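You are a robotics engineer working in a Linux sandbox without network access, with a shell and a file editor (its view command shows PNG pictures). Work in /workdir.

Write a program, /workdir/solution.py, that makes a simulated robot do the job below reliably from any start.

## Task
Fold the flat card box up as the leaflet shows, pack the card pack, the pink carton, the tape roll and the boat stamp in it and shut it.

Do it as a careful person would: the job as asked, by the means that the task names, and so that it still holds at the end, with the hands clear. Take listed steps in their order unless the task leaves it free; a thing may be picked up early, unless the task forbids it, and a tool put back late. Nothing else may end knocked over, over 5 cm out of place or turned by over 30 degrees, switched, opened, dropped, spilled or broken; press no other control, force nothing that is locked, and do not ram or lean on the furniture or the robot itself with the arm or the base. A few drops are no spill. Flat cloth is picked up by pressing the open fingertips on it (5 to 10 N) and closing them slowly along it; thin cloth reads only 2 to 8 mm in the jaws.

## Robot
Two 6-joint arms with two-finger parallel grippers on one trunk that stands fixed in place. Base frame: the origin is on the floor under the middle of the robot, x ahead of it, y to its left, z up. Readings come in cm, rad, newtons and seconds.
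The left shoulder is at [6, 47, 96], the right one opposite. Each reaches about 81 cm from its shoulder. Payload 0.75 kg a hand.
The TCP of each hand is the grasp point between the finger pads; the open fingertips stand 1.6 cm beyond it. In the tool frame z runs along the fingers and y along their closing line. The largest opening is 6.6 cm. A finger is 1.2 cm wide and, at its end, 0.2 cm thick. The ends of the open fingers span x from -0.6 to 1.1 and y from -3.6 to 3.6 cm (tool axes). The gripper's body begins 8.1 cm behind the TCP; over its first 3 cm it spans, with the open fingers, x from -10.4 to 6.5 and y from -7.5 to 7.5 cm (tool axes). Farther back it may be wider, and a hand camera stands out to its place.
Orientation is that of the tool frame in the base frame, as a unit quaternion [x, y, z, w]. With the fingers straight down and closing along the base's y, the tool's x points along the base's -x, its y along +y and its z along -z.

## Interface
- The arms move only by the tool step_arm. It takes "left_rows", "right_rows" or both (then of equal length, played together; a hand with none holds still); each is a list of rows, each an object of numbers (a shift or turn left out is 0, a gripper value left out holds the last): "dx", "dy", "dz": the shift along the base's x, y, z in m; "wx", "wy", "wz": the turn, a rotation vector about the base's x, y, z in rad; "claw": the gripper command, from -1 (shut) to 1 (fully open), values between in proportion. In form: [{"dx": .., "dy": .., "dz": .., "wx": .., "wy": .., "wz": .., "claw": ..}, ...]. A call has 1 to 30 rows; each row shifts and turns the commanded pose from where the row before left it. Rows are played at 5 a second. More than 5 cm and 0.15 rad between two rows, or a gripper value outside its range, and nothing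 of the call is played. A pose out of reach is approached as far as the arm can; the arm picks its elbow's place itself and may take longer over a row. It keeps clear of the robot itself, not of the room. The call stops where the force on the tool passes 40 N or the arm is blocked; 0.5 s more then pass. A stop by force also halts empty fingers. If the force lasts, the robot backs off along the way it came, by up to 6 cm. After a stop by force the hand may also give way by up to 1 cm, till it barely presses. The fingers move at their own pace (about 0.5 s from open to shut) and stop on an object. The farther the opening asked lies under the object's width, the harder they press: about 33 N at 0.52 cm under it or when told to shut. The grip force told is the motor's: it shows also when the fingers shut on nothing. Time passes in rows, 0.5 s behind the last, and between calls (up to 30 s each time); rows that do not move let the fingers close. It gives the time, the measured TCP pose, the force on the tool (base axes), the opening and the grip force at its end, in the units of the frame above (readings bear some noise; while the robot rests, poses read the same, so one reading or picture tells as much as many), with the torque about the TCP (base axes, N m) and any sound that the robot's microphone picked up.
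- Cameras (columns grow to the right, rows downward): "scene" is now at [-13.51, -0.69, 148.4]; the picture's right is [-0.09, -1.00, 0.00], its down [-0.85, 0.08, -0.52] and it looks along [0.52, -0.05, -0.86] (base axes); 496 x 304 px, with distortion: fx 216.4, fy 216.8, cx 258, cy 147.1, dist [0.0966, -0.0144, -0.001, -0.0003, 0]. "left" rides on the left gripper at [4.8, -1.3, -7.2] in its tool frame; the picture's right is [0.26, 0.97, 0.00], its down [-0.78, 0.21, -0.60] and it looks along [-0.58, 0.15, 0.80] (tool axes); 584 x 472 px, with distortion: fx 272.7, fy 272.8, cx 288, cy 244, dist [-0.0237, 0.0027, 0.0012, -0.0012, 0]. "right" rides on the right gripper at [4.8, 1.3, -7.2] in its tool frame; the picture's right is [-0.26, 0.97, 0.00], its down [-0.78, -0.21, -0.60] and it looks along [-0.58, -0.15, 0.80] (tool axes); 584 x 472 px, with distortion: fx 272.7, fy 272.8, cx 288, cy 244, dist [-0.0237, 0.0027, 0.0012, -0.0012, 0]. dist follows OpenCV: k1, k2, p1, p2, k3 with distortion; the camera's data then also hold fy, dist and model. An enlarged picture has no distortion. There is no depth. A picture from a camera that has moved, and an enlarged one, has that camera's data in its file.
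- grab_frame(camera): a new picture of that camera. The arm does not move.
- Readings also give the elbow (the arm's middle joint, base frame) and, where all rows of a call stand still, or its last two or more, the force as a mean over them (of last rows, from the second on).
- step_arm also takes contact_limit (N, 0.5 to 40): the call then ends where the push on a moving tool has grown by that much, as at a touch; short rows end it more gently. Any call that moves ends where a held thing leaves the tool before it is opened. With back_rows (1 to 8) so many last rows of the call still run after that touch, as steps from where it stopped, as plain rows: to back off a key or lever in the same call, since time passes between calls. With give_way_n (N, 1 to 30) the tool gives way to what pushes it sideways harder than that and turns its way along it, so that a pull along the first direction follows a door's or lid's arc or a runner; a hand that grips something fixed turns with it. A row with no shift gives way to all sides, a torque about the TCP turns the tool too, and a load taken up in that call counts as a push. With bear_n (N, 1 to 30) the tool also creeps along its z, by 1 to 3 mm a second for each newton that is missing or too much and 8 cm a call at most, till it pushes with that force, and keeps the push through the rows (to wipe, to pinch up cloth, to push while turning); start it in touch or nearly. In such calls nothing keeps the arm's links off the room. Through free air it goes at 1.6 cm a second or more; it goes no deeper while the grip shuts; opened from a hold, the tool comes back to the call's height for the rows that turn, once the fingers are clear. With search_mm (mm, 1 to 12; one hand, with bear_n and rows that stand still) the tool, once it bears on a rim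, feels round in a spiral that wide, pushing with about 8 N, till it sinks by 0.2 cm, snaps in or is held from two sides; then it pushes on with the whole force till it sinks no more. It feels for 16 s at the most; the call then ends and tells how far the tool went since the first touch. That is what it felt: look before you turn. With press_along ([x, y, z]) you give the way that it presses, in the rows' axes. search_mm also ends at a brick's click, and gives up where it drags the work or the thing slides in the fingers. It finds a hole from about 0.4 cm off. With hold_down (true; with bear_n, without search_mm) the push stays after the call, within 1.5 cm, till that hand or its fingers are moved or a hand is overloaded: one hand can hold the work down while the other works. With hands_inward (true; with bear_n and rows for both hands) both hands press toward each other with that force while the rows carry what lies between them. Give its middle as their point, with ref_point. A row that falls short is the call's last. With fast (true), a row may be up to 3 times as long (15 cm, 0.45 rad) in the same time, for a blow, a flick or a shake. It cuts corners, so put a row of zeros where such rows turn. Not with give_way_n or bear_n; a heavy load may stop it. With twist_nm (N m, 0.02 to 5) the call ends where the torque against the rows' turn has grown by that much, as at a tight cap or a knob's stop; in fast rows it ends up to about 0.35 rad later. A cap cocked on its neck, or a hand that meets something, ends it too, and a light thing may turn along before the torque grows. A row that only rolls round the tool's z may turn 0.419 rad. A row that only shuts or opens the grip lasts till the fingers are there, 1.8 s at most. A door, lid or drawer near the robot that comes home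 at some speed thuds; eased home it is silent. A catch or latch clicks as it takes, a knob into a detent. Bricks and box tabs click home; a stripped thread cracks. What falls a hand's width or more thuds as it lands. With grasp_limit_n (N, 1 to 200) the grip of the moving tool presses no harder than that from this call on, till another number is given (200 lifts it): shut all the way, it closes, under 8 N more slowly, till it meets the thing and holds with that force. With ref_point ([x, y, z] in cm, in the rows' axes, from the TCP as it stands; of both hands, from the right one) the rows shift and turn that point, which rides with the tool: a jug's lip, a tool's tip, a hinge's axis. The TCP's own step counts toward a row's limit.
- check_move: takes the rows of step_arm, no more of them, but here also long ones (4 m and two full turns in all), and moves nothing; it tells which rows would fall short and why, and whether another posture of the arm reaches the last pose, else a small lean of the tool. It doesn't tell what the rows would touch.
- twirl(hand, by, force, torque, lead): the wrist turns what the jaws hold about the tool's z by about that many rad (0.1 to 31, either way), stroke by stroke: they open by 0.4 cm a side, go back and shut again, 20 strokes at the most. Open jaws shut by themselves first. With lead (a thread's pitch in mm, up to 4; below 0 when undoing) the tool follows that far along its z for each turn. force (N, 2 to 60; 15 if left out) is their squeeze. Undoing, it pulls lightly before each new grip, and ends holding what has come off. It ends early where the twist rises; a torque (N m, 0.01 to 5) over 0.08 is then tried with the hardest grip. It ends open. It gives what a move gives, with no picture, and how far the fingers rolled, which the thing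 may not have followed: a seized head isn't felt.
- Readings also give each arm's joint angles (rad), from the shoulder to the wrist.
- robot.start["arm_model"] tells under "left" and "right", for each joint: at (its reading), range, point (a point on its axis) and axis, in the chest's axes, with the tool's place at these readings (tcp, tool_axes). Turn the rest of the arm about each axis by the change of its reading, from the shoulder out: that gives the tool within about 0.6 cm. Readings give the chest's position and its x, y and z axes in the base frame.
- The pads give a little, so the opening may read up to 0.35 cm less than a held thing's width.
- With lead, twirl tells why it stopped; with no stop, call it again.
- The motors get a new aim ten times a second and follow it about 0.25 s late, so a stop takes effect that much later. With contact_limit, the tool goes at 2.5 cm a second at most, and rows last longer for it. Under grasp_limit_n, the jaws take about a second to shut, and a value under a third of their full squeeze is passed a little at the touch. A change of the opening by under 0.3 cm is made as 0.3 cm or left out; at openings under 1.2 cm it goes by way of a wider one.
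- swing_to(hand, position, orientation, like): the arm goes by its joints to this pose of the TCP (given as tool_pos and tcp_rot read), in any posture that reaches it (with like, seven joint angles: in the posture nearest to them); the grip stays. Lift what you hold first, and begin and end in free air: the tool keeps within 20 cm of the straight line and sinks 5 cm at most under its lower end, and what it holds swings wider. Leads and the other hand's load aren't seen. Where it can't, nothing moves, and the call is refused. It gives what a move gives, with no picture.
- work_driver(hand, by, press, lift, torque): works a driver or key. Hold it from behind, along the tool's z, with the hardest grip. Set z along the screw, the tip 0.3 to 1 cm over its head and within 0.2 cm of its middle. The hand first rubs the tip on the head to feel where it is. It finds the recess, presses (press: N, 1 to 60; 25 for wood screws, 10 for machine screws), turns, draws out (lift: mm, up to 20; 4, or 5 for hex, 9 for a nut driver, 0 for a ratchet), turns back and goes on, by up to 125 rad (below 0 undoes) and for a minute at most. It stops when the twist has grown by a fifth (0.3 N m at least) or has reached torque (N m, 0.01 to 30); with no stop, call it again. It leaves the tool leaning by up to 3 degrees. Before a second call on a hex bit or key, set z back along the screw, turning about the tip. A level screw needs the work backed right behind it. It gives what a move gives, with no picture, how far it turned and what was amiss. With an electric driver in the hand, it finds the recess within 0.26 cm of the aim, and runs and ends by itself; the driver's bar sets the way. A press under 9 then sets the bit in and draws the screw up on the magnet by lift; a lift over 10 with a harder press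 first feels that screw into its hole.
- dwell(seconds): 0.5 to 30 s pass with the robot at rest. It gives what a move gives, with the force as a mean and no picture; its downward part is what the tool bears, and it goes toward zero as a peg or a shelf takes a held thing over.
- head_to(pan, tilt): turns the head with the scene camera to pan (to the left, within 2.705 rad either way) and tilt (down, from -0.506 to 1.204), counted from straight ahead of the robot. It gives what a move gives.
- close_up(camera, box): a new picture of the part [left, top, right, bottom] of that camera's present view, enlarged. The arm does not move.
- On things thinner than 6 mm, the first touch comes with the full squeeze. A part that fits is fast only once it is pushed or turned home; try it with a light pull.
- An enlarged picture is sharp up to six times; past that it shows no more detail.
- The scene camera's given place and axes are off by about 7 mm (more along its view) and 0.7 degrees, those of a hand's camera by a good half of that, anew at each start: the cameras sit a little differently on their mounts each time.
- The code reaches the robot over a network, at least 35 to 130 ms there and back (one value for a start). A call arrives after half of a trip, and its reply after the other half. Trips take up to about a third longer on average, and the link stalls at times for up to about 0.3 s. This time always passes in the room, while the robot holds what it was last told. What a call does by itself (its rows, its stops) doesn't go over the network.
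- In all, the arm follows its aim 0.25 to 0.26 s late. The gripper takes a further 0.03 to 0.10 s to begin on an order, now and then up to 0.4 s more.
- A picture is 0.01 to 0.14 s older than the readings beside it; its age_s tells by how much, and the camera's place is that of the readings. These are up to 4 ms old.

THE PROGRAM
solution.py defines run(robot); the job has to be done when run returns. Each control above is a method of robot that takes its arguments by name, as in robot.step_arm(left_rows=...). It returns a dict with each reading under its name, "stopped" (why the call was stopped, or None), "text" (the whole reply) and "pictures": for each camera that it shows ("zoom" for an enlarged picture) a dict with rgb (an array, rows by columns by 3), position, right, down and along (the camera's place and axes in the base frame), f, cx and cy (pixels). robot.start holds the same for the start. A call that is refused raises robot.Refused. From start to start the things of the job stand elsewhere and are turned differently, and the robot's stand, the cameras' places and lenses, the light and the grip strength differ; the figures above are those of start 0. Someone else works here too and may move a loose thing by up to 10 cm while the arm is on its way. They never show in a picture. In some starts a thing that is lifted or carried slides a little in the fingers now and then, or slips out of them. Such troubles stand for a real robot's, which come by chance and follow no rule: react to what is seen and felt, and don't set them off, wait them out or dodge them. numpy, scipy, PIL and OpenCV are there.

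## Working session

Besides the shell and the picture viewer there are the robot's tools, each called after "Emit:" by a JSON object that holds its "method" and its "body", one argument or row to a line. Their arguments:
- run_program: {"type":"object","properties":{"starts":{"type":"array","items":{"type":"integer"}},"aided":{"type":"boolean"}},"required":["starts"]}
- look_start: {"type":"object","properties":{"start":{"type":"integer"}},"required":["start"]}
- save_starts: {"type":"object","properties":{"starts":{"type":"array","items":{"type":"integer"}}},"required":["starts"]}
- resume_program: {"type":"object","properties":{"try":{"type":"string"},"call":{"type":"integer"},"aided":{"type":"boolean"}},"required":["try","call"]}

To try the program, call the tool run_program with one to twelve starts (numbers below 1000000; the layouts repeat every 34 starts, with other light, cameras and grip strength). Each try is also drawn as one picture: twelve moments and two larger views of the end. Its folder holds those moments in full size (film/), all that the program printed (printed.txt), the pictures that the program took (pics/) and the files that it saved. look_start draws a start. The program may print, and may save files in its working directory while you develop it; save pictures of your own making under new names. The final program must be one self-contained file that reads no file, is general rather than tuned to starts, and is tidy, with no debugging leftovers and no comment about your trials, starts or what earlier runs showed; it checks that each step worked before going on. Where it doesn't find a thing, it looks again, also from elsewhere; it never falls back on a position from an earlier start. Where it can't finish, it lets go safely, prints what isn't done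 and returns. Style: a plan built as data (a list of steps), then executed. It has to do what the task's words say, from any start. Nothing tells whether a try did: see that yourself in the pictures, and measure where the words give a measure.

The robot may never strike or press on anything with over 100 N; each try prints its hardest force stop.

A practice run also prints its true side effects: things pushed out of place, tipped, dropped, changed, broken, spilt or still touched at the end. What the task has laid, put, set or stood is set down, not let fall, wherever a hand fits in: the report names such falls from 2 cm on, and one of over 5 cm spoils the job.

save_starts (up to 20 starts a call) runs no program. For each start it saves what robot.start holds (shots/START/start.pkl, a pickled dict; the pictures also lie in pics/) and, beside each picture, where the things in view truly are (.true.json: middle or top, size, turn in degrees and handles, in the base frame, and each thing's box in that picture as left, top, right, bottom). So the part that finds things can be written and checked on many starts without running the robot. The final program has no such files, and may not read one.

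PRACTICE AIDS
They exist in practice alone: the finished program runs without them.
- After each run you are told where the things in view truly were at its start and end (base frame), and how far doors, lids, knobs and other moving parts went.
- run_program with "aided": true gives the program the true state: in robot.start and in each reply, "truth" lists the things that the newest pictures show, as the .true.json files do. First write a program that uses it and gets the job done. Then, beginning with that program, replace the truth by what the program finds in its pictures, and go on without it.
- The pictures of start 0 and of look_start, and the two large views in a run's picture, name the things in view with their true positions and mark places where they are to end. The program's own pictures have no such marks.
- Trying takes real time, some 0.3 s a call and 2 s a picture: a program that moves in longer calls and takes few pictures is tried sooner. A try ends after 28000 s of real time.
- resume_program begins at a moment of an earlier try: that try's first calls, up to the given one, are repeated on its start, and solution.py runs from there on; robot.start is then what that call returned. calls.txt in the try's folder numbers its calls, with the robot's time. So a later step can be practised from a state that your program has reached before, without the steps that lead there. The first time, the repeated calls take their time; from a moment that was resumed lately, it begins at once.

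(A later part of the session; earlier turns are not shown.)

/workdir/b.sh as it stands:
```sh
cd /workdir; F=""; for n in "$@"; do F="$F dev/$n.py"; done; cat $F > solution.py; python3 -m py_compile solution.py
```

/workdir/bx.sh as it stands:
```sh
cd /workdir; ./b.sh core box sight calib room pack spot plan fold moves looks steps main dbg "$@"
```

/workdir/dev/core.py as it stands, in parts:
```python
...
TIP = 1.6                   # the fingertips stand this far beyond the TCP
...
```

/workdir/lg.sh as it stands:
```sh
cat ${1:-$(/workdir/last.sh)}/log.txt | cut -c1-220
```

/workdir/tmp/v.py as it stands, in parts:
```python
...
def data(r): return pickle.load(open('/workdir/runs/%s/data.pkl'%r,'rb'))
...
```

```bash
cd /workdir; cat dev/sight.py dev/calib.py dev/room.py
```

```text
# ---------------------------------------------------------------- pictures, and fitting the box to them

class View:
    """A picture without distortion, with the camera's place and its axes right, down and along."""

    def __init__(self, picture):
        self.f, self.centre = picture["f"], np.array([picture["cx"], picture["cy"]])
        self.position = np.array(picture["position"], float)
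        self.axes = Rotation.from_matrix(np.stack([picture[key] for key in ("right", "down", "along")], 1)).as_matrix()
        rgb = np.asarray(picture["rgb"], np.float32)
        if "dist" in picture:
            K = np.array([[self.f, 0, self.centre[0]], [0, picture["fy"], self.centre[1]], [0, 0, 1]])
            plain = np.array([[self.f, 0, self.centre[0]], [0, self.f, self.centre[1]], [0, 0, 1]])
            rgb = cv2.undistort(rgb, K, np.array(picture["dist"], float), None, plain)
        self.rgb = cv2.GaussianBlur(rgb, (0, 0), 0.7)
        self.clear = np.zeros(rgb.shape[:2], np.uint8)
        self.clear[3:-3, 3:-3] = 1
        red, blue, bright = self.rgb[..., 0], self.rgb[..., 2], self.rgb.sum(2)
        light = np.percentile(bright, 90)
        warm = (red - blue) / (bright + 0.3 * light) / 0.14
        grey = (bright > 0.45 * light) & (warm < 0.5)
        self.table = np.median(self.rgb[grey], 0) if grey.any() else np.full(3, light / 4)
        self.warm = np.float32((red / self.table[0] - blue / self.table[2]) / ((bright + 0.3 * light) / self.table.sum()) / 0.34)
        self.shade = np.log(red + 0.03 * light)

    def project(self, points, pose=None):
        position, axes = pose or (self.position, self.axes)
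        q = (points - position) @ axes
        return self.f * q[..., :2] / np.maximum(q[..., 2:], 0.5) + self.centre

    def hide(self, points, margin):
        """Leave out the part of the picture that a convex body covers."""
        hull = cv2.convexHull(np.clip(self.project(points), -3000, 3000).astype(np.int32))
        cv2.fillConvexPoly(self.clear, hull, 0)
        cv2.polylines(self.clear, [hull], True, 0, 2 * margin)

    def hide_spheres(self, spheres):
        depths = (spheres[:, :3] - self.position) @ self.axes[:, 2]
        for pixel, radius, depth in zip(self.project(spheres[:, :3]), spheres[:, 3], depths):
            if depth > 2 * radius:
                cv2.circle(self.clear, tuple(map(int, pixel)), int((1.1 * radius + 0.4) * self.f / depth), 0, -1)


def pick(image, pixels):
    return cv2.remap(image, pixels.astype(np.float32), None, cv2.INTER_LINEAR)


def open_to(view, points):
    """Which of these points the view shows, past the deck and what has been left out."""
    rays = points - view.position
    slope = rays[..., 0] / np.minimum(rays[..., 2], -1e-6)
    past = np.minimum(*(points[..., 0] + slope * np.maximum(0, z - points[..., 2]) for z in (DECK_Z, TABLE + 2.5)))
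    return (pick(view.clear, view.project(points)) > 0) & (past > DECK_X + 1.3) & (rays @ view.axes[:, 2] > 2)


def rims():
    """Points along the edges of each panel: place, outward direction, edge number, and the crease it lies on."""
    found, number = {}, 0
    for name, (_, _, _, outline) in PANELS.items():
        loops = [outline]
        if name == "floor":
            loops += [np.c_[oblong(u, u + 3.75, -6.25, -5.75), np.zeros(4)][::-1] for u in (-6.55, 2.8)]
        sense = np.sign(cv2.contourArea(outline[:, :2].astype(np.float32), True))
        rows = []
        for a, b in (pair for loop in loops for pair in zip(loop, np.roll(loop, -1, 0))):
            length, number = np.linalg.norm(b - a), number + 1
            out = sense * cross(b - a, UP) / length
            for t in np.arange(0.35, length - 0.3, 0.45):
                point = a + (b - a) * t / length
                beyond = tuple(map(float, (point + 0.02 * out)[:2]))
                joined = [other for other, panel in PANELS.items() if (panel[0] == name or other == PANELS[name][0])
                          and cv2.pointPolygonTest(panel[3][:, :2].astype(np.float32), beyond, False) > 0]
                crease = -1 if not joined else CREASES.index(name if joined[0] == PANELS[name][0] else joined[0])
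                rows.append(np.r_[point, out, number, crease])
        found[name] = np.array(rows)
    return found


RIMS = rims()
FACES = {}
for _name, _panel in PANELS.items():
    FACES[_name] = cv2.fillPoly(np.zeros((900, 600), np.uint8), [np.int32(np.round(_panel[3][:, :2] * 20 + (300, 340)))], 1)


def crossings(places, origin, points):
    """For each panel, how far along the ray from the origin to each point it is met (1 is at the point)."""
    met = []
    for name, (R, t) in places.items():
        o, d = (origin - t) @ R, (points - origin) @ R
        s = -o[2] / np.where(np.abs(d[:, 2]) < 1e-9, 1e-9, d[:, 2])
        cell = np.clip((o[:2] + s[:, None] * d[:, :2]) * 20 + (300.5, 340.5), 0, (599, 899)).astype(int)
        met.append(np.where((FACES[name][cell[:, 1], cell[:, 0]] > 0) & (s > 0), s, np.inf))
    return np.array(met)


class Edges:
    """The edges of the box that a view shows, and where the picture has them."""

    def __init__(self, view, box):
        self.view, self.local = view, {}
        places = {name: box.place(name) for name in PANELS}
        bent = np.r_[[abs(box.angles[name]) > 30 for name in CREASES], True]
        rows, owners = [], []
        for k, (name, (R, t)) in enumerate(places.items()):
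            rim = RIMS[name][bent[RIMS[name][:, 7].astype(int)]].copy()
            rim[:, 2] = np.sign((view.position - t) @ R[:, 2]) * CARD / 2
            rows.append(np.c_[rim, rim[:, :3] @ R.T + t, rim[:, 3:6] @ R.T, np.tile(R[:, 2], (len(rim), 1))])
            owners += [k] * len(rim)
        rows, owners = np.vstack(rows), np.array(owners)
        points, out, normal = rows[:, 8:11], rows[:, 11:14], rows[:, 14:17]
        rays = points - view.position
        distance = np.linalg.norm(rays, axis=1)
        pixels = view.project(points)
        tangent = view.project(points + 0.05 * np.cross(normal, out)) - pixels
        across = tangent[:, ::-1] * (1, -1) / (np.linalg.norm(tangent, axis=1, keepdims=True) + 1e-9)
        across *= np.sign(((view.project(points + 0.05 * out) - pixels) * across).sum(1))[:, None]
        met = crossings(places, view.position, points)
        met[owners, np.arange(len(owners))] = np.inf
        seen = (met.min(0) > 1 - 0.25 / distance) & (np.abs((rays * normal).sum(1)) > 0.12 * distance) & open_to(view, points[None])[0]
        beside = points + (across @ view.axes[:, :2].T) * 0.22
        self.free = np.isinf(crossings(places, view.position, beside).min(0))[seen]
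        self.owners, self.local, self.number = owners[seen], rows[seen, :3], rows[seen, 6]
        self.pixels, self.across, self.scale = pixels[seen], across[seen], view.f / distance[seen]

    def points(self, box):
        places = [box.place(name) for name in PANELS]
        R, t = np.array([p[0] for p in places])[self.owners], np.array([p[1] for p in places])[self.owners]
        return np.einsum("nij,nj->ni", R, self.local) + t

    def strengths(self, reach):
        """How much each pixel on a line across each edge looks like that edge."""
        offsets = np.arange(-reach - 2, reach + 3)
        lines = self.pixels[:, None] + offsets[None, :, None] * self.across[:, None]
        warm, shade, clear = (pick(image, lines) for image in (self.view.warm, self.view.shade, self.view.clear))

        def step(a):
            return (a[:, :-4] + 2 * a[:, 1:-3] - 2 * a[:, 3:-1] - a[:, 4:]) / 3

        carded = np.clip(2 * warm[:, :-4], 0, 1) * clear[:, :-4] * clear[:, 4:]
        return carded * np.tanh(2 * np.where(self.free[:, None], np.maximum(0, step(warm) + 0.2 * step(shade)),
                                             1.5 * np.abs(step(shade))))

    def match(self, reach):
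        """Find each edge within `reach` pixels of where it is expected."""
        raw = self.strengths(reach)
        pooled = raw.copy()
        for shift in (-1, 1):
            pooled += 0.5 * np.roll(raw, shift, 0) * (np.roll(self.number, shift) == self.number)[:, None]
        offsets = np.arange(-reach, reach + 1)
        best = np.clip((pooled * np.exp(-0.5 * (offsets / reach) ** 2)).argmax(1), 1, 2 * reach - 1)
        a, b, c = (pooled[np.arange(len(best)), best + i] for i in (-1, 0, 1))
        self.found = offsets[best] + np.clip(0.5 * (a - c) / np.minimum(a - 2 * b + c, -1e-6), -1, 1)
        self.weight = np.clip(b - 0.15, 0, 1)
        return self

    def misses(self, box, pose=None):
        return ((self.view.project(self.points(box), pose) - self.pixels) * self.across).sum(1) - self.found


def solve(misses, x, prior, weight, noise, rounds=3):
    """Robust least squares. `prior` is the information matrix that holds x to zero."""
    for _ in range(rounds):
        e = misses(x)
        J = np.array([(misses(x + d) - e) / 1e-4 for d in np.eye(len(x)) * 1e-4]).T
        for _ in range(2):
            w = weight / noise ** 2 / (1 + (e / noise) ** 2) ** 1.5
            information = J.T @ (J * w[:, None]) + prior
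            step = -np.linalg.solve(information, J.T @ (w * e) + prior @ x)
            x, e = x + step, e + J @ step
    return x, information


def grid(middle, half, step, height):
    """Points of a level square about the middle, as the rows (x) and columns (y) of a picture from above."""
    line = np.arange(-half, half + step / 2, step)
    return np.stack(np.broadcast_arrays(middle[0] + line[:, None], middle[1] + line, height), -1)


def best_place(evidence, cells, outlines, yaws, rim=1.5):
    """Where, and at which yaw, a shape covers the most evidence and has the least of it about its rim.

    `outlines(yaw)` gives the shape's polygons about the origin.
    """
    step, best = cells[1, 0, 0] - cells[0, 0, 0], (-np.inf,)
    for yaw in yaws:
        polygons = outlines(yaw)
        half = int((max(np.abs(polygon[:, :2]).max() for polygon in polygons) + rim) / step) + 2
        shape = np.zeros((2 * half + 1, 2 * half + 1), np.uint8)
        for polygon in polygons:
            cv2.fillPoly(shape, [np.int32(np.round((polygon[:, 1::-1] / step + half) * 16))], 1, shift=4)
        about_it = cv2.distanceTransform(1 - shape, cv2.DIST_L2, 3) * step < rim
        scores = cv2.filter2D(np.float32(evidence), -1, np.float32(2 * shape) - about_it, borderType=cv2.BORDER_CONSTANT)
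        cell = np.unravel_index(scores.argmax(), scores.shape)
        if scores[cell] / about_it.sum() > best[0]:
            best = scores[cell] / about_it.sum(), cells[cell], yaw
    return best


def search_box(view, box, half, turns):
    """The box moved and turned to where the picture has card of its shape."""
    cells = grid(box.middle, half + 28, 0.5, box.middle[2])
    evidence = np.clip(3 * pick(view.warm, view.project(cells)) - 1.5, -1, 1) * open_to(view, cells)

    def outlines(yaw):
        turned = Box(box.middle, about(UP, yaw), box.angles)
        corners = [PANELS[name][3] @ R.T + t - view.position for name in PANELS for R, t in [turned.place(name)]]
        return [c * (box.middle - view.position)[2] / c[:, 2:] + view.position - box.middle for c in corners]

    _, middle, yaw = best_place(evidence, cells, outlines, box.yaw + np.asarray(turns))
    return Box(middle, about(UP, yaw), box.angles)


def varied(box, x):
    """The box shifted by x[:2] cm, turned by x[2] degrees, and its creases turned by the rest."""
    return Box(box.middle + (x[0], x[1], 0), about(UP, box.yaw + x[2]), {name: box.angles[name] + d for name, d in zip(CREASES, x[3:])})


def refine(views, box, loose, reaches=(7, 5, 3, 3)):
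    """Fit the box's place and its loose creases to the edges nearby; a crease that does not show stays as it is."""
    x, prior = np.zeros(3 + len(CREASES)), np.diag(np.r_[1.5, 1.5, 5, [8 if name in loose else 0.1 for name in CREASES]] ** -2.0)
    for reach in reaches:
        found = [Edges(view, varied(box, x)).match(reach) for view in views]
        x, _ = solve(lambda x: np.concatenate([edges.misses(varied(box, x)) for edges in found]), x, prior,
                     0.3 * np.concatenate([edges.weight for edges in found]), max(1, reach / 2.5), 1)
    return varied(box, x)


def support(views, box):
    """How well the pictures bear out each panel's edges (their sum), and how many of its points they show."""
    total, count = np.zeros(len(PANELS)), np.zeros(len(PANELS))
    for view in views:
        edges = Edges(view, box)
        total += np.bincount(edges.owners, (edges.strengths(2) * (0.6, 0.95, 1, 0.95, 0.6)).max(1), len(PANELS))
        count += np.bincount(edges.owners, minlength=len(PANELS))
    return total, count


def merit(views, box):
    total, count = support(views, box)
    return (total - 0.4 * count).sum()


def agreement(views, box):
    total, count = support(views, box)
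    return total.sum() / max(60, count.sum())


def scan(views, box, name, expected):
    """The box with one crease at the angle that suits the pictures best, its next panel turning along or not."""
    child = {"back wall": "lid", "front wall": "wall top", "wall top": "inner wall"}.get(name)
    angles = np.arange(-30 if "ear" in name else 0, 96 if "wall" in name else 125, 3 if name in ("back wall", "lid") else 5)
    options = [box] + [box.folded({name: angle}) for angle in angles]
    if child:
        options += [box.folded({name: angle, child: box.angles[child] + box.angles[name] - angle}) for angle in angles
                    if -5 < box.angles[child] + box.angles[name] - angle < 110]
    return max(options, key=lambda option: merit(views, option) + 1.5 * (option is box)
               - min(3, abs(option.angles[name] - expected) / 10))


def fit_box(views, guesses, loose):
    """The box as the pictures show it. The first guess is what is expected."""
    starts = guesses + [search_box(views[0], guess, 14, range(-40, 41, 4)) for guess in guesses]
    box = max((refine(views, start, loose, (12, 8, 5, 3, 3)) for start in starts), key=lambda box: merit(views, box))
    for _ in range(3):
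        before = box
        for name in loose:
            box = scan(views, box, name, guesses[0].angles[name])
        if box is before:
            break
        box = refine(views, box, loose)
    return box


# ---------------------------------------------------------------- learning the errors of arms and cameras

ERRORS = np.r_[np.radians([1.5, 1, 1, 3, 2.5, 3]), 0.25, 0.25, 0.25, np.radians([0.5, 0.5]), [0.6] * 3, np.radians([0.4] * 3)]


class Shot:
    """A picture of a hand's camera with the joint readings that go with it."""

    def __init__(self, hand):
        self.hand, self.picture = hand, hand.bot.call("grab_frame", camera=hand.side)["pictures"][hand.side]
        self.q, self.opening, self.reading, self.other = hand.q, hand.opening, hand.reading, hand.bot.other(hand).balls
        self.plain = View(self.picture)

    def camera(self, errors):
        (p0, R0), (p, R) = self.reading, Arm(*self.hand.build, errors).pose(self.q)
        return p + R @ ((self.plain.position - p0) @ R0 + errors[11:14]), R @ turn(errors[14:]) @ R0.T @ self.plain.axes

    def view(self, margin=10):
        view, (p, R) = View(self.picture), self.hand.arm.pose(self.q)
        view.position, view.axes = self.camera(self.hand.errors)
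        finger = np.array([(x, y, z) for xs, ys, z in (((-0.5, 1), (0, 0.3), 1.7), ((-1.6, 1.9), (0, 3.6), -4), ((-1.6, 1.9), (0,), -6))
                           for x in xs for y in ys])
        for side in (1, -1):
            view.hide(p + ((finger + (0, self.opening / 2, 0)) * (1, side, 1)) @ R.T, margin)
        view.hide_spheres(self.other)
        return view


def fit_camera(view, box, reaches=(50, 35, 22, 12, 6, 4, 3), spread=(1.5, 0.06)):
    """Move a view's camera till the box lies as in its picture. Returns the share of edges found, and the information."""
    position, axes, x = view.position, view.axes, np.zeros(6)

    def pose(x):
        return position + x[:3], turn(x[3:]) @ axes

    for reach in reaches:
        edges = Edges(view, box).match(reach)
        x, information = solve(lambda x: edges.misses(box, pose(x)), x, np.diag(np.repeat(spread, 3) ** -2.0),
                               0.15 * edges.weight, max(1, reach / 2.5), 2)
        view.position, view.axes = pose(x)
    return (edges.weight * (np.abs(edges.misses(box)) < 1.5)).sum() / max(80, len(edges.weight)), information


def shown_share(hand, pose, dots):
    """Roughly which share of these points the hand's camera shows clear of the fingers."""
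    q = (dots - pose[0]) @ pose[1] - (4.8, 0, -7.2)
    depth = np.maximum(q @ (-0.58, 0, 0.81), 1e-3)
    down = q @ (-0.81, 0, -0.58) / depth
    return ((np.abs(q[:, 1]) < depth) & (down > -0.85) & (down < 0.1)).mean()


def viewpoints(hand, box, count):
    """Poses, as unlike each other as may be, from which the hand's camera shows most of the box."""
    random, dots, keep, found = np.random.default_rng(0), box.dots(), Keep([box]), []
    toward = unit((hand.arm.shoulder - box.middle) * (1, 1, 0))
    for _ in range(4000):
        place = box.middle + 9 * toward + random.uniform((-12, -12, 7), (12, 12, 14))
        pose = at(place, leaning(heading(random.uniform(0, 360)), heading(random.uniform(0, 360)) * random.uniform(0, 48)), OPEN)
        if shown_share(hand, pose, dots) > 0.65 and strain(hand, pose, keep, True)[0] < 0.2:
            found.append(pose)
    if len(found) < count:
        raise Trouble(f"the {hand.side} hand finds no view of the box")
    qs = np.array([hand.arm.joints(*pose[:2]) for pose in found]) * (3, 2, 2, 1, 1.5, 0.7)
    chosen = [int(qs[:, 5].argmin())]
    while len(chosen) < count:
        chosen.append(int(np.linalg.norm(qs[:, None] - qs[chosen], axis=2).min(1).argmax()))
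    return [found[i] for i in sorted(chosen, key=lambda i: qs[i, 5])]


def resect(shot, box, rough):
    """A shot's view with the camera put where the picture of the box says it is, and that pose's weight."""
    view = shot.view(25 if rough else 10)
    if rough:
        seen = search_box(view, box, 7, range(-12, 13, 2))
        F = box.axes @ seen.axes.T
        view.position, view.axes = box.middle + F @ (view.position - seen.middle), F @ view.axes
    share, information = fit_camera(view, box, (35, 22, 12, 6, 4, 3) if rough else (12, 6, 4, 3))
    scatter = np.linalg.inv(information) + np.diag(np.repeat((0.05, 0.002), 3) ** 2)
    return share, view, np.linalg.cholesky(np.linalg.inv(scatter)).T


def fit_hands(hands, shots, box):
    """Find both hands' errors and the box's true place from their pictures of it.

    Returns the box, and the least number of one hand's pictures that agree with the result.
    """
    size = len(ERRORS)
    for rough in (True, False, False):
        fits = [(shot, view, whiten) for shot in shots for share, view, whiten in [resect(shot, box, rough)] if share > 0.55]
        if len(fits) < 6:
            return box, 0

        def misses(x):
            F, rows = about(UP, x[-1]), []
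            for shot, view, whiten in fits:
                position, axes = shot.camera(x[hands.index(shot.hand) * size:][:size])
                seen = box.middle + (x[-3], x[-2], 0) + F @ (view.position - box.middle)
                rows.append(whiten @ np.r_[position - seen, rotvec(axes @ (F @ view.axes).T)])
            return np.concatenate(rows)

        x = np.concatenate([hand.errors for hand in hands] + [np.zeros(3)])
        for noise in (50, 10, 3):
            x, _ = solve(misses, x, np.diag(np.r_[ERRORS, ERRORS, 3, 3, 3] ** -2), noise ** 2, noise, 2)
        agreeing = [shot.hand for (shot, _, _), miss in zip(fits, np.abs(misses(x)).reshape(-1, 6)) if miss.max() < 4]
        log('   calib', len(fits), len(agreeing), x[-3:])  # dbg
        for k, hand in enumerate(hands):
            hand.correct(x[k * size:][:size])
        box = box.moved(box.middle + (x[-3], x[-2], 0), box.yaw + x[-1])
    return box, min(agreeing.count(hand) for hand in hands)


# ---------------------------------------------------------------- the table and what else is on it

def table_edge(view):
    """The table's front edge: the direction into the table, and how far along it the edge lies."""
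    tone = np.float32(np.clip(view.rgb.sum(2) / view.table.sum() * 1.3, 0, 1) * np.clip(1.4 - 4 * np.abs(view.warm), 0, 1))
    offsets, best = np.arange(0, 36, 0.1), (-np.inf,)
    for degrees in np.arange(33, 57, 0.5):
        inward = heading(degrees)
        points = offsets[:, None, None] * inward + np.arange(10, 60, 0.5)[:, None] * cross(inward, UP) + UP * TABLE
        pixels = view.project(points)
        shown, tones = open_to(view, points) & (pick(view.warm, pixels) < 0.6), pick(tone, pixels)
        steps = (np.maximum(0, tones[8:] - tones[:-8]) * shown[8:]).sum(1)
        if steps.max() > best[0]:
            best = steps.max(), inward, offsets[steps.argmax() + 4]
    if best[0] < 5:
        raise Trouble("the table's edge is not to be seen")
    return best[1:]


def clutter(view, inward, edge):
    """Points of what lies on the table. The leaflet, large and white, is taken to rise from its rim."""
    cells = grid((55, 15), 50, 0.5, TABLE + 0.9)
    rgb, warm = (pick(image, view.project(cells)) for image in (view.rgb, view.warm))
    shown = open_to(view, cells) & (cells @ inward > edge + 1)
    near = np.linalg.norm(cells[..., :2] - (35, 10), axis=2) < 48
    table = np.percentile(rgb[shown & near & (np.abs(warm) < 0.3)], 60, axis=0)
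    white = np.uint8(shown & ((rgb / table).min(2) > 1.3))
    coloured = np.uint8(shown & (np.abs(warm) > 0.5) & (rgb.max(2) > 0.6 * table.max()))
    tall = np.zeros_like(white)
    for outline in cv2.findContours(cv2.morphologyEx(white, cv2.MORPH_CLOSE, np.ones((3, 3))), cv2.RETR_EXTERNAL, cv2.CHAIN_APPROX_SIMPLE)[0]:
        if cv2.contourArea(outline) > 400:
            cv2.fillConvexPoly(tall, cv2.convexHull(outline), 1)
    rise = np.minimum(0.35 * cv2.distanceTransform(tall, cv2.DIST_L2, 3), 20)[..., None]
    points = cells + (view.position - cells) * rise / (view.position[2] - TABLE)
    taken = (tall | cv2.morphologyEx(coloured | white, cv2.MORPH_OPEN, np.ones((4, 4)))) > 0
    return np.vstack([points[::3, ::3][(taken & near)[::3, ::3]], NOWHERE])
```

```bash
cd /workdir; cat dev/spot.py | cut -c1-200; cat tmp/v.py; cat last.sh; ./bx.sh
```

```text
# ---------------------------------------------------------------- finding the goods by their prints

def oval(u, v, a, b):
    return [(u + a * np.cos(t), v + b * np.sin(t)) for t in np.arange(0, 2 * np.pi, 0.2)]


def patch(u, v):
    return oblong(u - 0.2, u + 0.2, v - 0.16, v + 0.16)


# the upper faces, as outlines in cm with their colours in parts of the table's grey
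PRINTS = {
    "tape roll": [(oval(0, 0, 2, 2), (0.5, 1.2, 1.2)), (oval(0, 0, 1.3, 1.3), (0.8, 0.62, 0.42))],
    "pink carton": [(oblong(-2, 2, -2, 2), (1.9, 1.2, 1.4)), (oval(0, 0.15, 1.27, 1.27), (1.9, 1.55, 1.35))]
                   + [(patch(u, v), (0.7, 0.5, 0.5)) for u, v in ((-0.37, 1.3), (-1.02, -0.78), (1.02, -0.78))],
    "card pack": [(oblong(-3.5, 3.5, -2.5, 2.5), (2.0, 1.95, 1.9)), (oblong(-3.15, 3.15, 0.6, 2.15), (1.75, 1.75, 1.75)),
                  (oblong(-3.15, 3.15, -0.3, 0.6), (1.37, 1.34, 1.16)), (oblong(-3.15, 3.15, -2.15, -0.3), (1.07, 1.06, 0.7)),
                  (oval(0.75, -1.4, 2.2, 0.42), (1.35, 1.44, 1.5)), (oblong(-3.0, -1.3, -1.7, -0.4), (0.6, 0.6, 0.45))],
    "boat stamp": [(oblong(-1.8, 1.8, -1.4, 1.4), (1.8, 1.5, 1.15)), (oblong(-1.25, 1.25, -1.1, -0.45), (1.35, 1.09, 0.8)),
                   (oblong(-0.7, 0.7, -0.72, -0.33), (0.55, 0.5, 0.45)), (oblong(-0.04, 0.04, -0.33, 0.95), (1.0, 0.85, 0.7))],
}


WOOD = np.array([1.75, 1.4, 1.0], np.float32)


def tint(colours):
    """Colours on a scale on which more light only adds a constant, and wood is neutral."""
    return np.log((colours + 0.2) / (WOOD + 0.2)).astype(np.float32)


def painted(name, yaw, step):
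    """A thing's upper face as a picture from above, its mean brightness taken off, and the weight of each pixel."""
    fine, half = 0.04, int(np.hypot(*GOODS[name][0][:2]) / 2 / step) + 2
    size = int(round((2 * half + 1) * step / fine))
    image = np.zeros((size, size, 4), np.float32)
    for outline, colour in PRINTS[name]:
        corners = np.array(outline) @ about(UP, yaw)[:2, :2].T
        cv2.fillPoly(image, [np.int32(np.round((corners[:, ::-1] / fine + (size - 1) / 2) * 16))], (*colour, 1), shift=4)
    image = cv2.resize(cv2.GaussianBlur(image, (0, 0), 0.1 / fine), (2 * half + 1,) * 2, interpolation=cv2.INTER_AREA)
    face, weight = tint(image[..., :3] / np.maximum(image[..., 3:], 0.01)), np.clip(image[..., 3] * 4 - 3, 0, 1)
    weight /= weight.sum()
    return face - (face.mean(2) * weight).sum(), weight


def match_print(view, name, top, half, step, yaws):
    """How well (up to 1), where and at which yaw a thing's print shows in the level square about `top`."""
    cells = grid(top, half + 4.5, step, top[2])
    footprint = step * view.f / np.linalg.norm(top - view.position)
    image = tint(pick(cv2.GaussianBlur(view.rgb, (0, 0), 0.4 * footprint), view.project(cells)) / view.table)
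    planes = np.dstack([image.mean(2), (image ** 2).sum(2), ~open_to(view, cells)]).astype(np.float32)
    outside, best = np.abs(cells - top).max(2) > half, (-np.inf,)
    for yaw in yaws:
        face, weight = painted(name, yaw, step)
        mean, square, hidden = cv2.split(cv2.filter2D(planes, -1, weight))
        shared = sum(cv2.filter2D(image[..., c], -1, face[..., c] * weight) for c in range(3))
        scores = 2 * shared / (square - 3 * mean ** 2 + ((face ** 2).sum(2) * weight).sum()) - hidden / 2 - 9 * outside
        cell = np.unravel_index(scores.argmax(), scores.shape)
        best = max(best, (scores[cell], cells[cell], yaw), key=lambda found: found[0])
    return best


def sighted(view, good, half=1.5, turns=range(-12, 13, 3)):
    """A thing's exact place near where it is thought to be, and how well it shows there."""
    rise = UP * good.size[2]
    score, top, yaw = match_print(view, good.name, good.foot + rise, half, 0.08, good.yaw + np.array(turns if "roll" not in good.name else [0]))
    return score, Good(good.name, top - rise, yaw)


def search_good(view, name, around, half, board):
    """Look for a thing over a wide square; it lies on the board or on the table."""
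    height = GOODS[name][0][2]
    _, top, yaw = match_print(view, name, np.r_[around[:2], TABLE + BOARD + height], half, 0.2, range(0, 1 if "roll" in name else 360, 12))
    if np.any(np.abs((top - board.foot) @ about(UP, board.yaw))[:2] > np.array(board.size[:2]) / 2):
        top += (top - view.position) * BOARD / (view.position - top)[2]
    return sighted(view, Good(name, top - UP * height, yaw), 0.8)


def search_board(view, around, half, yaws):
    cells = grid(around, half + 15, 0.25, TABLE + BOARD * 0.6)
    evidence = np.clip(3 * pick(view.warm, view.project(cells)) - 1.5, -1, 1) * open_to(view, cells)
    length, width, _ = GOODS_BOARD
    corners = np.c_[oblong(-length / 2, length / 2, -width / 2, width / 2), np.zeros(4)]
    score, middle, yaw = best_place(evidence, cells, lambda yaw: [corners @ about(UP, yaw).T], yaws)
    return score, Good("board", np.r_[middle[:2], TABLE], yaw)
import sys,pickle,os,time,json
os.chdir('/workdir/tmp')
exec(''.join(open('/workdir/dev/%s.py'%n).read() for n in os.environ.get('MODS','core box plan fold sight calib room pack spot').split()))
np.set_printoptions(precision=2, suppress=True, linewidth=200)
def log(*a): pass
Z=np.zeros(3)
def data(r): return pickle.load(open('/workdir/runs/%s/data.pkl'%r,'rb'))
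def start(i):
    s=pickle.load(open(f'/workdir/shots/{i}/start.pkl','rb')); T={}
    for c in ('scene','left','right'):
        for t in json.load(open(f'/workdir/shots/{i}/pics/000_{c}.true.json'))['things']: T[t['name'].replace('flat card box ','')]=t
    return s,T
def flat(T):
    X=Box(Z,np.eye(3)); A=[];B=[]
    for n in CREASES:
        if n in T: A.append(X.hinge(n)[0][:2]); B.append(T[n]['pivot'][:2])
    A,B=np.array(A),np.array(B); a,c=A-A.mean(0),B-B.mean(0); yaw=np.arctan2((a[:,0]*c[:,1]-a[:,1]*c[:,0]).sum(),(a*c).sum()); R=about(UP,np.degrees(yaw))
    return Box(np.r_[B.mean(0)-R[:2,:2]@A.mean(0),74.14],R)
def draw(v,X,k=1):
    im=np.ascontiguousarray(v.rgb[...,::-1].astype(np.uint8)); im[v.clear==0,0]=90; im=cv2.resize(im,None,fx=k,fy=k,interpolation=cv2.INTER_CUBIC); E=Edges(v,X)
    for p,f in zip(E.pixels,E.free): cv2.circle(im,tuple(int(x) for x in (p+.5)*k),1,(0,0,255) if f else (255,0,0),-1)
    return im
def mont(T,n,k=1,out='a'):
    T=[cv2.resize(t,T[0].shape[1::-1]) for t in T]
    while len(T)%n: T.append(T[0]*0)
    cv2.imwrite('/workdir/tmp/%s.png'%out,cv2.resize(np.vstack([np.hstack(T[i:i+n]) for i in range(0,len(T),n)]),None,fx=k,fy=k,interpolation=cv2.INTER_AREA))
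ls -d /workdir/runs/* | tail -1
```

Emit:
{"method": "run_program", "body": {
  "starts": [1],
  "aided": true
}}

```text
start 1: the program ran to its end; ended at 377 s after 161 calls; force stops 0; side effects: none; picture: runs/065_start1/film.png
truly, at the start (base frame, cm): flat card box middle [37.4, 11.7, 74.1], turned -44.0 degrees; card pack middle [59.2, -4.0, 75.7], turned -43.0 degrees; flat card box inside top [37.5, 11.8, 74.3], turned -44.0 degrees; pink carton middle [65.4, -10.5, 75.7], turned -54.0 degrees; tape roll middle [52.0, -10.2, 75.7], turned 133.0 degrees; boat stamp middle [57.8, -16.4, 75.7], turned -37.0 degrees; flat card box right front ear middle [38.8, -2.3, 74.1], turned to -0.0 degrees (shut 90.0, open 0.0); flat card box left front ear middle [23.4, 12.8, 74.1], turned to -0.0 degrees (shut 90.0, open 0.0); flat card box front wall middle [31.3, 5.4, 74.1], turned to -0.0 degrees (shut 90.0, open 0.0); flat card box wall top middle [29.5, 3.6, 74.1], turned to -0.0 degrees (shut 90.0, open 0.0); flat card box inner wall middle [27.8, 1.9, 74.1], turned to 0.0 degrees (shut 90.0, open 0.0); flat card box left side middle [29.7, 19.3, 74.1], turned to 0.0 degrees (shut 90.0, open 0.0); flat card box left back ear middle [35.8, 25.5, 74.1], turned to 0.0 degrees (shut 90.0, open 0.0); flat card box right side middle [45.2, 4.2, 74.1], turned to 0.0 degrees (shut 90.0, open 0.0); flat card box back wall middle [43.6, 18.0, 74.1], turned to -0.0 degrees (shut 90.0, open 0.0); goods board middle [58.0, -10.0, 74.4], turned -47.0 degrees
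truly, at the end (base frame, cm): flat card box middle [30.9, 4.9, 74.1], turned -52.0 degrees; card pack middle [59.3, -4.0, 75.7], turned -43.0 degrees; flat card box inside top [31.0, 5.0, 74.3], turned -52.0 degrees; pink carton middle [65.4, -10.6, 75.7], turned -54.0 degrees; tape roll middle [52.0, -10.2, 75.7], turned 133.0 degrees; boat stamp middle [57.8, -16.4, 75.7], turned -37.0 degrees; flat card box left lid wing middle [38.6, 23.4, 74.2], turned to 1.4 degrees (shut 90.0, open 0.0); flat card box left back ear middle [31.2, 18.8, 74.6], turned to 1.1 degrees (shut 90.0, open 0.0); flat card box left side middle [24.3, 13.4, 74.6], turned to 11.3 degrees (shut 90.0, open 0.0); flat card box right front ear middle [30.2, -8.9, 75.3], turned to -0.9 degrees (shut 90.0, open 0.0); flat card box lid middle [44.4, 15.5, 74.2], turned to -0.0 degrees (shut 90.0, open 0.0); flat card box lid flap middle [50.6, 20.3, 74.2], turned to 0.5 degrees (shut 90.0, open 0.0); striped hand towel middle [29.0, 66.1, 75.7], its own corners [[32.5, 55.5, 74.3], [21.1, 64.1, 74.1], [29.4, 71.5, 79.1], [36.8, 68.2, 74.1]], 36% lying open; flat card box back wall middle [37.9, 10.4, 74.2], turned to 0.0 degrees (shut 90.0, open 0.0); flat card box inner wall middle [20.1, -3.6, 74.1], turned to -1.2 degrees (shut 90.0, open 0.0); flat card box right side middle [37.3, -3.3, 75.4], turned to 33.9 degrees (shut 90.0, open 0.0)
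truly, parts that move: flat card box right front ear turns from 90 (shut) to 0 (open) degrees: -0 at the start, -1.3 to 2 on the way, -0.9 at the end; flat card box left front ear turns from 90 (shut) to 0 (open) degrees: -0 at the start, -0 to 0.1 on the way, 0.1 at the end; flat card box front wall turns from 90 (shut) to 0 (open) degrees: -0 at the start, -1.2 to 0.5 on the way, 0.4 at the end; flat card box wall top turns from 90 (shut) to 0 (open) degrees: -0 at the start, -1.5 to -0 on the way, -1 at the end; flat card box inner wall turns from 90 (shut) to 0 (open) degrees: 0 at the start, -1.5 to 0 on the way, -1.2 at the end; flat card box left side turns from 90 (shut) to 0 (open) degrees: 0 at the start, -0.2 to 28.3 on the way, 11.3 at the end; flat card box left back ear turns from 90 (shut) to 0 (open) degrees: 0 at the start, 0 to 1.1 on the way, 1.1 at the end; flat card box right side turns from 90 (shut) to 0 (open) degrees: 0 at the start, 0 to 87.8 on the way, 33.9 at the end
start_left_side: there is no room to lift the left side
start_left_side: there is no room to lift the left side
Stopped: it has failed again and again. Not done: lift the left side; stand up the right side; stand up the left side; fold in the right front ear; fold in the left back ear; fold in the left front ear; fold in the right back ear; roll the front wall and lock its tabs; raise the back wall; bend the left lid wing; bend the right lid wing; crease the left lid wing; crease the right lid wing; bend the lid flap; pack the tape roll; pack the pink carton; pack the card pack; pack the boat stamp; put the board back; shut the lid; press the lid home
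```

```bash
cd /workdir; ./lg.sh
```

```text
   blank [36.07 11.74 74.14] -44.091477144502456 0.8432232096925512
   calib 10 9 [1.83 0.4  0.82]
   calib 16 16 [0.   0.01 0.08]
   calib 16 16 [0.   0.   0.01]
   board 0.52 [58.75 -9.25 74.  ] 136
STEP lift the right side 51
  bring [29.44  3.13 74.14] -51.0
   confirm 0.80
  look 74 0.68 [29.1  3. ] -50 err [0.7 0.3] 1 rs:0 ls:-1
   chose lift the right side [0.   0.02 0.06] ((0, 1), (-6, 4, 0, 0, 135))
   confirm 0.73
  look 96 0.68 [29.   3.1] -50 err [0.6 0.2] 1 rs:44
STEP lift the left side 96
  bring [32.71  5.8  74.14] -49.00000000000001
   none fits left [18, 0, 0, 0, 0, 0, 0]
   carry right 0.1305140823377399 3 3 [(0.13, 'right')]
   confirm 0.65
  look 109 0.67 [32.2  6.1] -49 err [0.7 0.4] 1 rs:39(44) ls:-1
   chose lift the left side [0.31 0.   0.  ] ((-20, 1), (-11, 4, 0, 0, 90))
   confirm 0.60
  look 132 0.63 [31.6  6.4] -47 err [0.6 0.3] 1 rs:35(39) ls:15
STEP lift the left side 132
   chose lift the left side [1.15 0.   0.  ] ((-20, 1), (-11, 4, 0, 0, 135))
   confirm 0.62
  look 155 0.67 [31.6  5.2] -51 err [0.7 0.3] 1 rs:30(34) ls:8
STEP lift the left side 155
   none fits right [8, 0, 8, 2, 0, 0, 0]
  TROUBLE there is no room to lift the left side
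  look 158 0.68 [31.6  5.2] -51 err [0.7 0.3] 1 rs:30(34) ls:8
STEP lift the left side 158
   none fits right [8, 0, 8, 2, 0, 0, 0]
  TROUBLE there is no room to lift the left side
  look 161 0.68 [31.6  5.2] -51 err [0.7 0.3] 1 rs:30(34) ls:8
end 387
```

View /workdir/runs/065_start1/film.png

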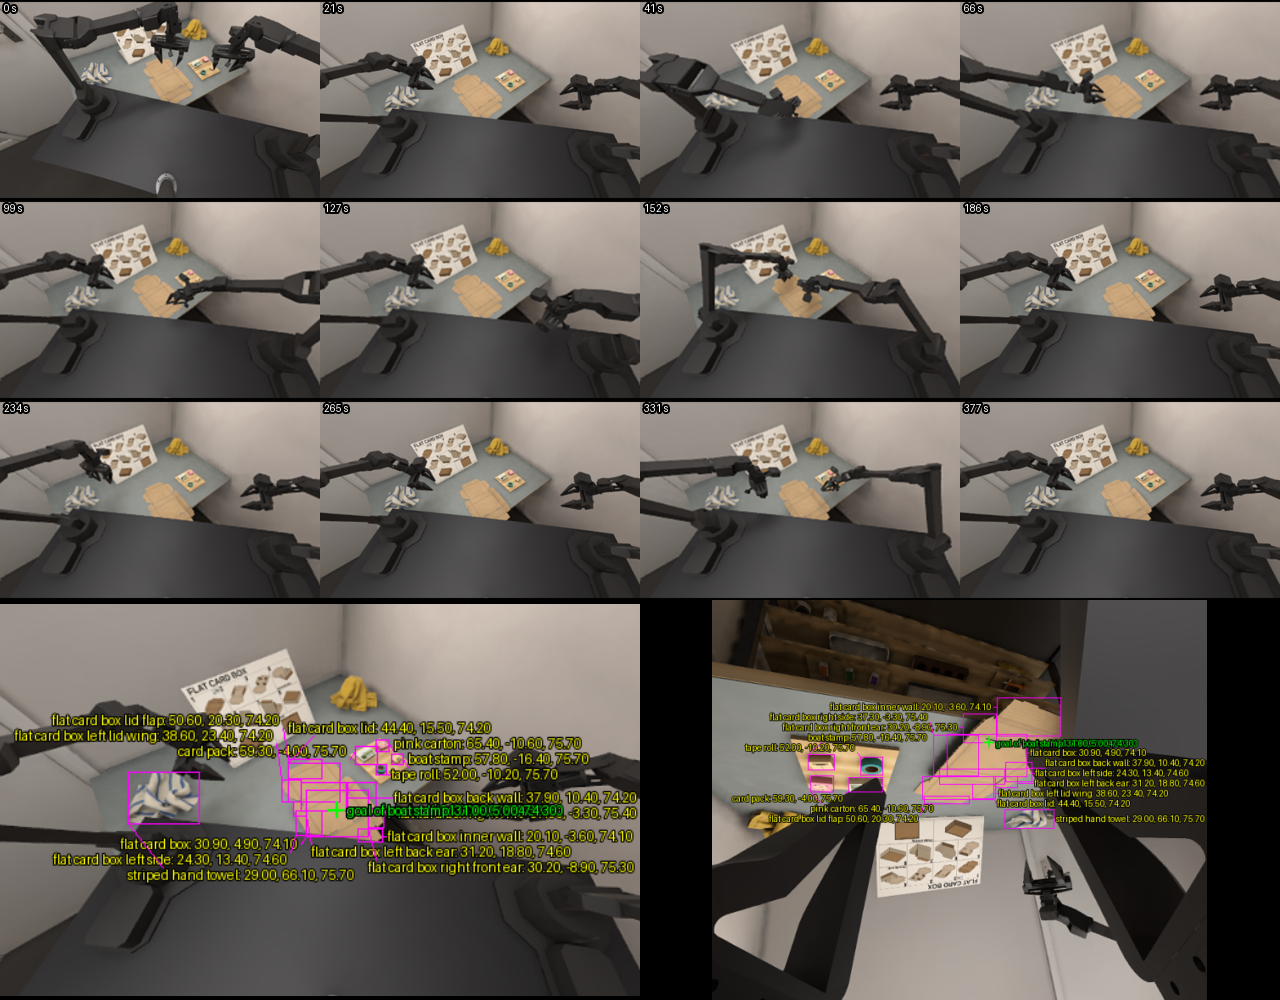

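```bash
cd /workdir; ls runs/065_start1 runs/065_start1/pics | head -30; ls runs/065_start1/pics | wc -l; sed -n '96,135p' runs/065_start1/calls.txt | cut -c1-150; cat > tmp/m.py <<'E'
exec(open('/workdir/tmp/v.py').read())
r=sys.argv[1]; a,b=int(sys.argv[2]),int(sys.argv[3]); names=sys.argv[4].split(',') if len(sys.argv)>4 else []
import glob
r=os.path.basename(glob.glob('/workdir/runs/%s*'%r)[0])
for d in data(r):
    if d['tag']=='move' and a<=d['n']<=b:
        T=d['truth']; B=T.get('flat card box')
        s=' '.join('%s tip %s off %s w%.2f F%s'%(k[0],np.round(h['pose'][0]+TIP*h['pose'][1][:,2],1),np.round(h['pose'][0]-h['aim'][0],1),h['w'],np.round(h['force']).astype(int)) for k,h in d['hands'].items())
        print(d['n'],s,'|',B and (np.round(B['centre'],1),round(B['yaw']),round(B['tilt'])),' '.join('%.0f'%T[n]['now'] if n in T else '-' for n in names),(d['stop'] or '')[:30])
E
python3 tmp/m.py 065 76 132 "right side,left side"
```

```text
runs/065_start1:
calls.txt
data.pkl
film
film.png
log.txt
pics
printed.txt
solution.py

runs/065_start1/pics:
000_left.json
000_left.png
000_right.json
000_right.png
000_scene.json
000_scene.png
008_scene.json
008_scene.png
009_zoom.json
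009_zoom.png
010_scene.json
010_scene.png
014_left.json
014_left.png
017_left.json
017_left.png
020_left.json
020_left.png
023_left.json
126
96 239.5 s grab_frame
97 245.9 s step_arm
98 246.0 s close_up
99 246.2 s grab_frame
100 246.3 s grab_frame
101 247.4 s step_arm
102 248.4 s step_arm
103 250.8 s step_arm
104 254.6 s step_arm
105 256.2 s step_arm
106 261.5 s step_arm
107 261.6 s close_up
108 261.7 s grab_frame
109 261.9 s grab_frame
110 264.7 s grab_frame
111 270.0 s step_arm
112 276.6 s step_arm
113 280.2 s step_arm
114 280.3 s close_up
115 280.4 s grab_frame
116 280.6 s grab_frame
117 281.7 s step_arm
118 282.7 s step_arm
119 285.3 s step_arm
120 286.4 s step_arm
121 287.7 s step_arm
122 288.5 s step_arm
123 294.7 s step_arm
124 296.3 s step_arm
125 299.9 s step_arm
126 301.6 s step_arm
127 306.2 s step_arm
128 312.9 s step_arm
129 316.3 s step_arm
130 316.4 s close_up
131 316.5 s grab_frame
132 316.7 s grab_frame
133 324.4 s step_arm
134 331.1 s step_arm
135 335.5 s step_arm
76 r tip [ 31.3 -13.3  82.8] off [0.1 0.3 0.1] w5.96 F[-4 -3  2] | (array([28.4,  2.7, 74.1]), -51, 0) 0 0 
77 l tip [19.5 25.8 95.6] off [-8.7 15.8 15.3] w0.00 F[-2  2 -2] | (array([28.4,  2.7, 74.1]), -51, 0) 0 0 
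78 l tip [28.2 10.1 79.8] off [-0.1 -0.  -0.5] w0.00 F[ 1 -1  3] | (array([28.4,  2.7, 74.1]), -51, 0) 0 0 
82 l tip [28.3 10.4 76.8] off [ 0.   0.3 -0.1] w0.00 F[0 1 2] | (array([28.4,  2.7, 74.1]), -51, 0) 0 0 
83 l tip [28.3 10.1 74.8] off [ 0.  -0.  -0.1] w0.00 F[-1  3  4] | (array([28.4,  2.7, 74.1]), -51, 0) 0 0 
84 l tip [28.3 10.1 74.4] off [-0.1  0.1 -0.4] w0.00 F[ 1 -2 18] | (array([28.4,  2.7, 74.1]), -51, 0) 0 0 
85 r tip [ 31.2 -13.5  78.7] off [-0.1  0.1 -0. ] w5.96 F[-5 -3  3] | (array([28.4,  2.7, 74.1]), -51, 0) 0 0 
86 r tip [ 31.2 -13.5  76.7] off [-0.   0.1 -0. ] w5.96 F[-4 -3  3] | (array([28.4,  2.7, 74.1]), -51, 0) 0 0 
87 r tip [28.  -9.2 76.6] off [-3.1  4.  -2.4] w0.21 F[ 2 -1  5] | (array([28.4,  2.7, 74.1]), -51, 0) 88 0 
88 r tip [ 30.3 -12.7  79.3] off [-0.1 -0.1 -0. ] w3.00 F[ 0  1 -6] | (array([28.4,  2.7, 74.1]), -51, 0) 47 0 
89 r tip [ 31.9 -14.3  86.1] off [0.2 0.1 0.2] w3.00 F[ 0  1 -4] | (array([28.4,  2.7, 74.1]), -51, 0) 47 0 
90 l tip [28.3 10.4 81.4] off [ 0.1  0.  -0. ] w0.00 F[ 1 -1 -3] | (array([28.4,  2.9, 74.1]), -51, 0) 47 0 
91 r tip [ 27.8 -32.4  94.7] off [-0.3 -0.3  0.1] w6.59 F[5 1 1] | (array([28.4,  2.9, 74.1]), -51, 0) 47 0 
92 l tip [29.6 40.5 96.4] off [0.6 3.6 2. ] w6.57 F[ 3 -1  1] | (array([28.4,  2.9, 74.1]), -51, 0) 47 0 
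93 l tip [29.2 36.2 95.1] off [0.1 0.1 0.4] w6.57 F[0 0 4] | (array([28.4,  2.9, 74.1]), -51, 0) 47 0 
97 r tip [36.9 -5.9 84.6] off [-0.3  0.3 -0.2] w3.00 F[-7 -5  2] | (array([28.4,  2.9, 74.1]), -51, 0) 47 0 
101 r tip [37.3 -6.1 80.7] off [ 0.   0.1 -0.1] w3.00 F[-5 -5  3] | (array([28.4,  2.9, 74.1]), -51, 0) 47 0 
102 r tip [37.3 -6.2 78.7] off [ 0.1 -0.  -0.1] w3.00 F[-7 -4  3] | (array([28.4,  2.9, 74.1]), -51, 0) 47 0 
103 r tip [36.2 -3.6 75.9] off [-0.1  0.3  0.3] w0.21 F[-6 -4  6] | (array([28.2,  3.4, 74.1]), -51, 0) 44 0 
104 r tip [41.3 -4.2 79. ] off [-0.2 -0.1 -0.3] w1.99 F[10  6 -6] | (array([31.5,  5.7, 74.1]), -50, 0) 44 0 
105 r tip [42.4 -6.8 85.2] off [-0.2 -0.1 -0.2] w1.99 F[ 1  1 -5] | (array([31.5,  5.7, 74.1]), -50, 0) 44 0 
106 r tip [ 28.4 -32.5  95.2] off [ 0.2 -0.4  0.5] w6.59 F[6 0 0] | (array([31.5,  5.7, 74.1]), -50, 0) 44 0 
111 r tip [40.2 -3.  84.1] off [-0.3  0.4 -0.2] w3.00 F[-6 -4  3] | (array([31.5,  5.7, 74.1]), -50, 0) 44 0 
112 l tip [20.6 25.1 95.2] off [-7.4  8.2 15. ] w0.00 F[-2  4 -3] | (array([31.5,  5.7, 74.1]), -50, 0) 44 0 
113 l tip [27.7 16.8 80.1] off [-0.3 -0.2 -0.2] w0.00 F[0 0 2] | (array([31.5,  5.7, 74.1]), -50, 0) 44 0 
117 l tip [28.  17.1 76.8] off [ 0.   0.  -0.1] w0.00 F[ 0 -2  3] | (array([31.5,  5.7, 74.1]), -50, 0) 44 0 
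118 l tip [28.1 17.1 74.8] off [ 0.  0. -0.] w0.00 F[0 0 3] | (array([31.5,  5.7, 74.1]), -50, 0) 44 0 
119 l tip [27.9 17.4 74.4] off [-0.2  0.3 -0.4] w0.00 F[-1  0 20] | (array([31.5,  5.8, 74.2]), -50, 0) 44 -0 
120 r tip [40.5 -3.3 80.3] off [-0.1  0.2  0. ] w3.00 F[-5 -4  3] | (array([31.5,  5.8, 74.2]), -50, 0) 44 -0 
121 r tip [40.8 -3.5 78.3] off [ 0.2 -0.1  0. ] w3.00 F[-4 -3  4] | (array([31.5,  5.8, 74.2]), -50, 0) 44 -0 
122 r tip [40.6 -3.5 78.2] off [ 0.  -0.1 -0.1] w3.00 F[-4 -2  2] | (array([31.5,  5.8, 74.2]), -50, 0) 44 -0 
123 r tip [38.5  1.4 84.7] off [ 0.4 -0.1  0.4] w0.21 F[3 1 2] | (array([31.1,  6.7, 78.4]), -49, 29) 34 28 
124 l tip [27.7 17.6 81.2] off [-0.1  0.1 -0.2] w0.00 F[ 1  0 -4] | (array([30.9,  6.9, 78.6]), -50, 26) 36 18 
125 r tip [40.6 -4.4 78.2] off [-0.2 -0.1 -0.5] w1.99 F[ 7  5 -6] | (array([31. ,  6.1, 74.2]), -48, 0) 39 18 
126 r tip [41.5 -7.6 84. ] off [-0.  -0.1 -0.5] w1.99 F[ 8  4 -4] | (array([31. ,  6.1, 74.2]), -48, 0) 39 18 
127 r tip [ 28.3 -32.6  95. ] off [ 0.1 -0.5  0.4] w6.59 F[6 1 0] | (array([31. ,  6.1, 74.2]), -48, 0) 39 18 
128 l tip [30.6 46.8 96.4] off [1.6 9.9 2. ] w6.59 F[6 0 2] | (array([31. ,  6.1, 74.2]), -48, 0) 39 18 
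129 l tip [28.8 36.1 94.9] off [-0.3  0.1  0.2] w6.59 F[0 0 3] | (array([31. ,  6.1, 74.2]), -48, 0) 39 18 
```

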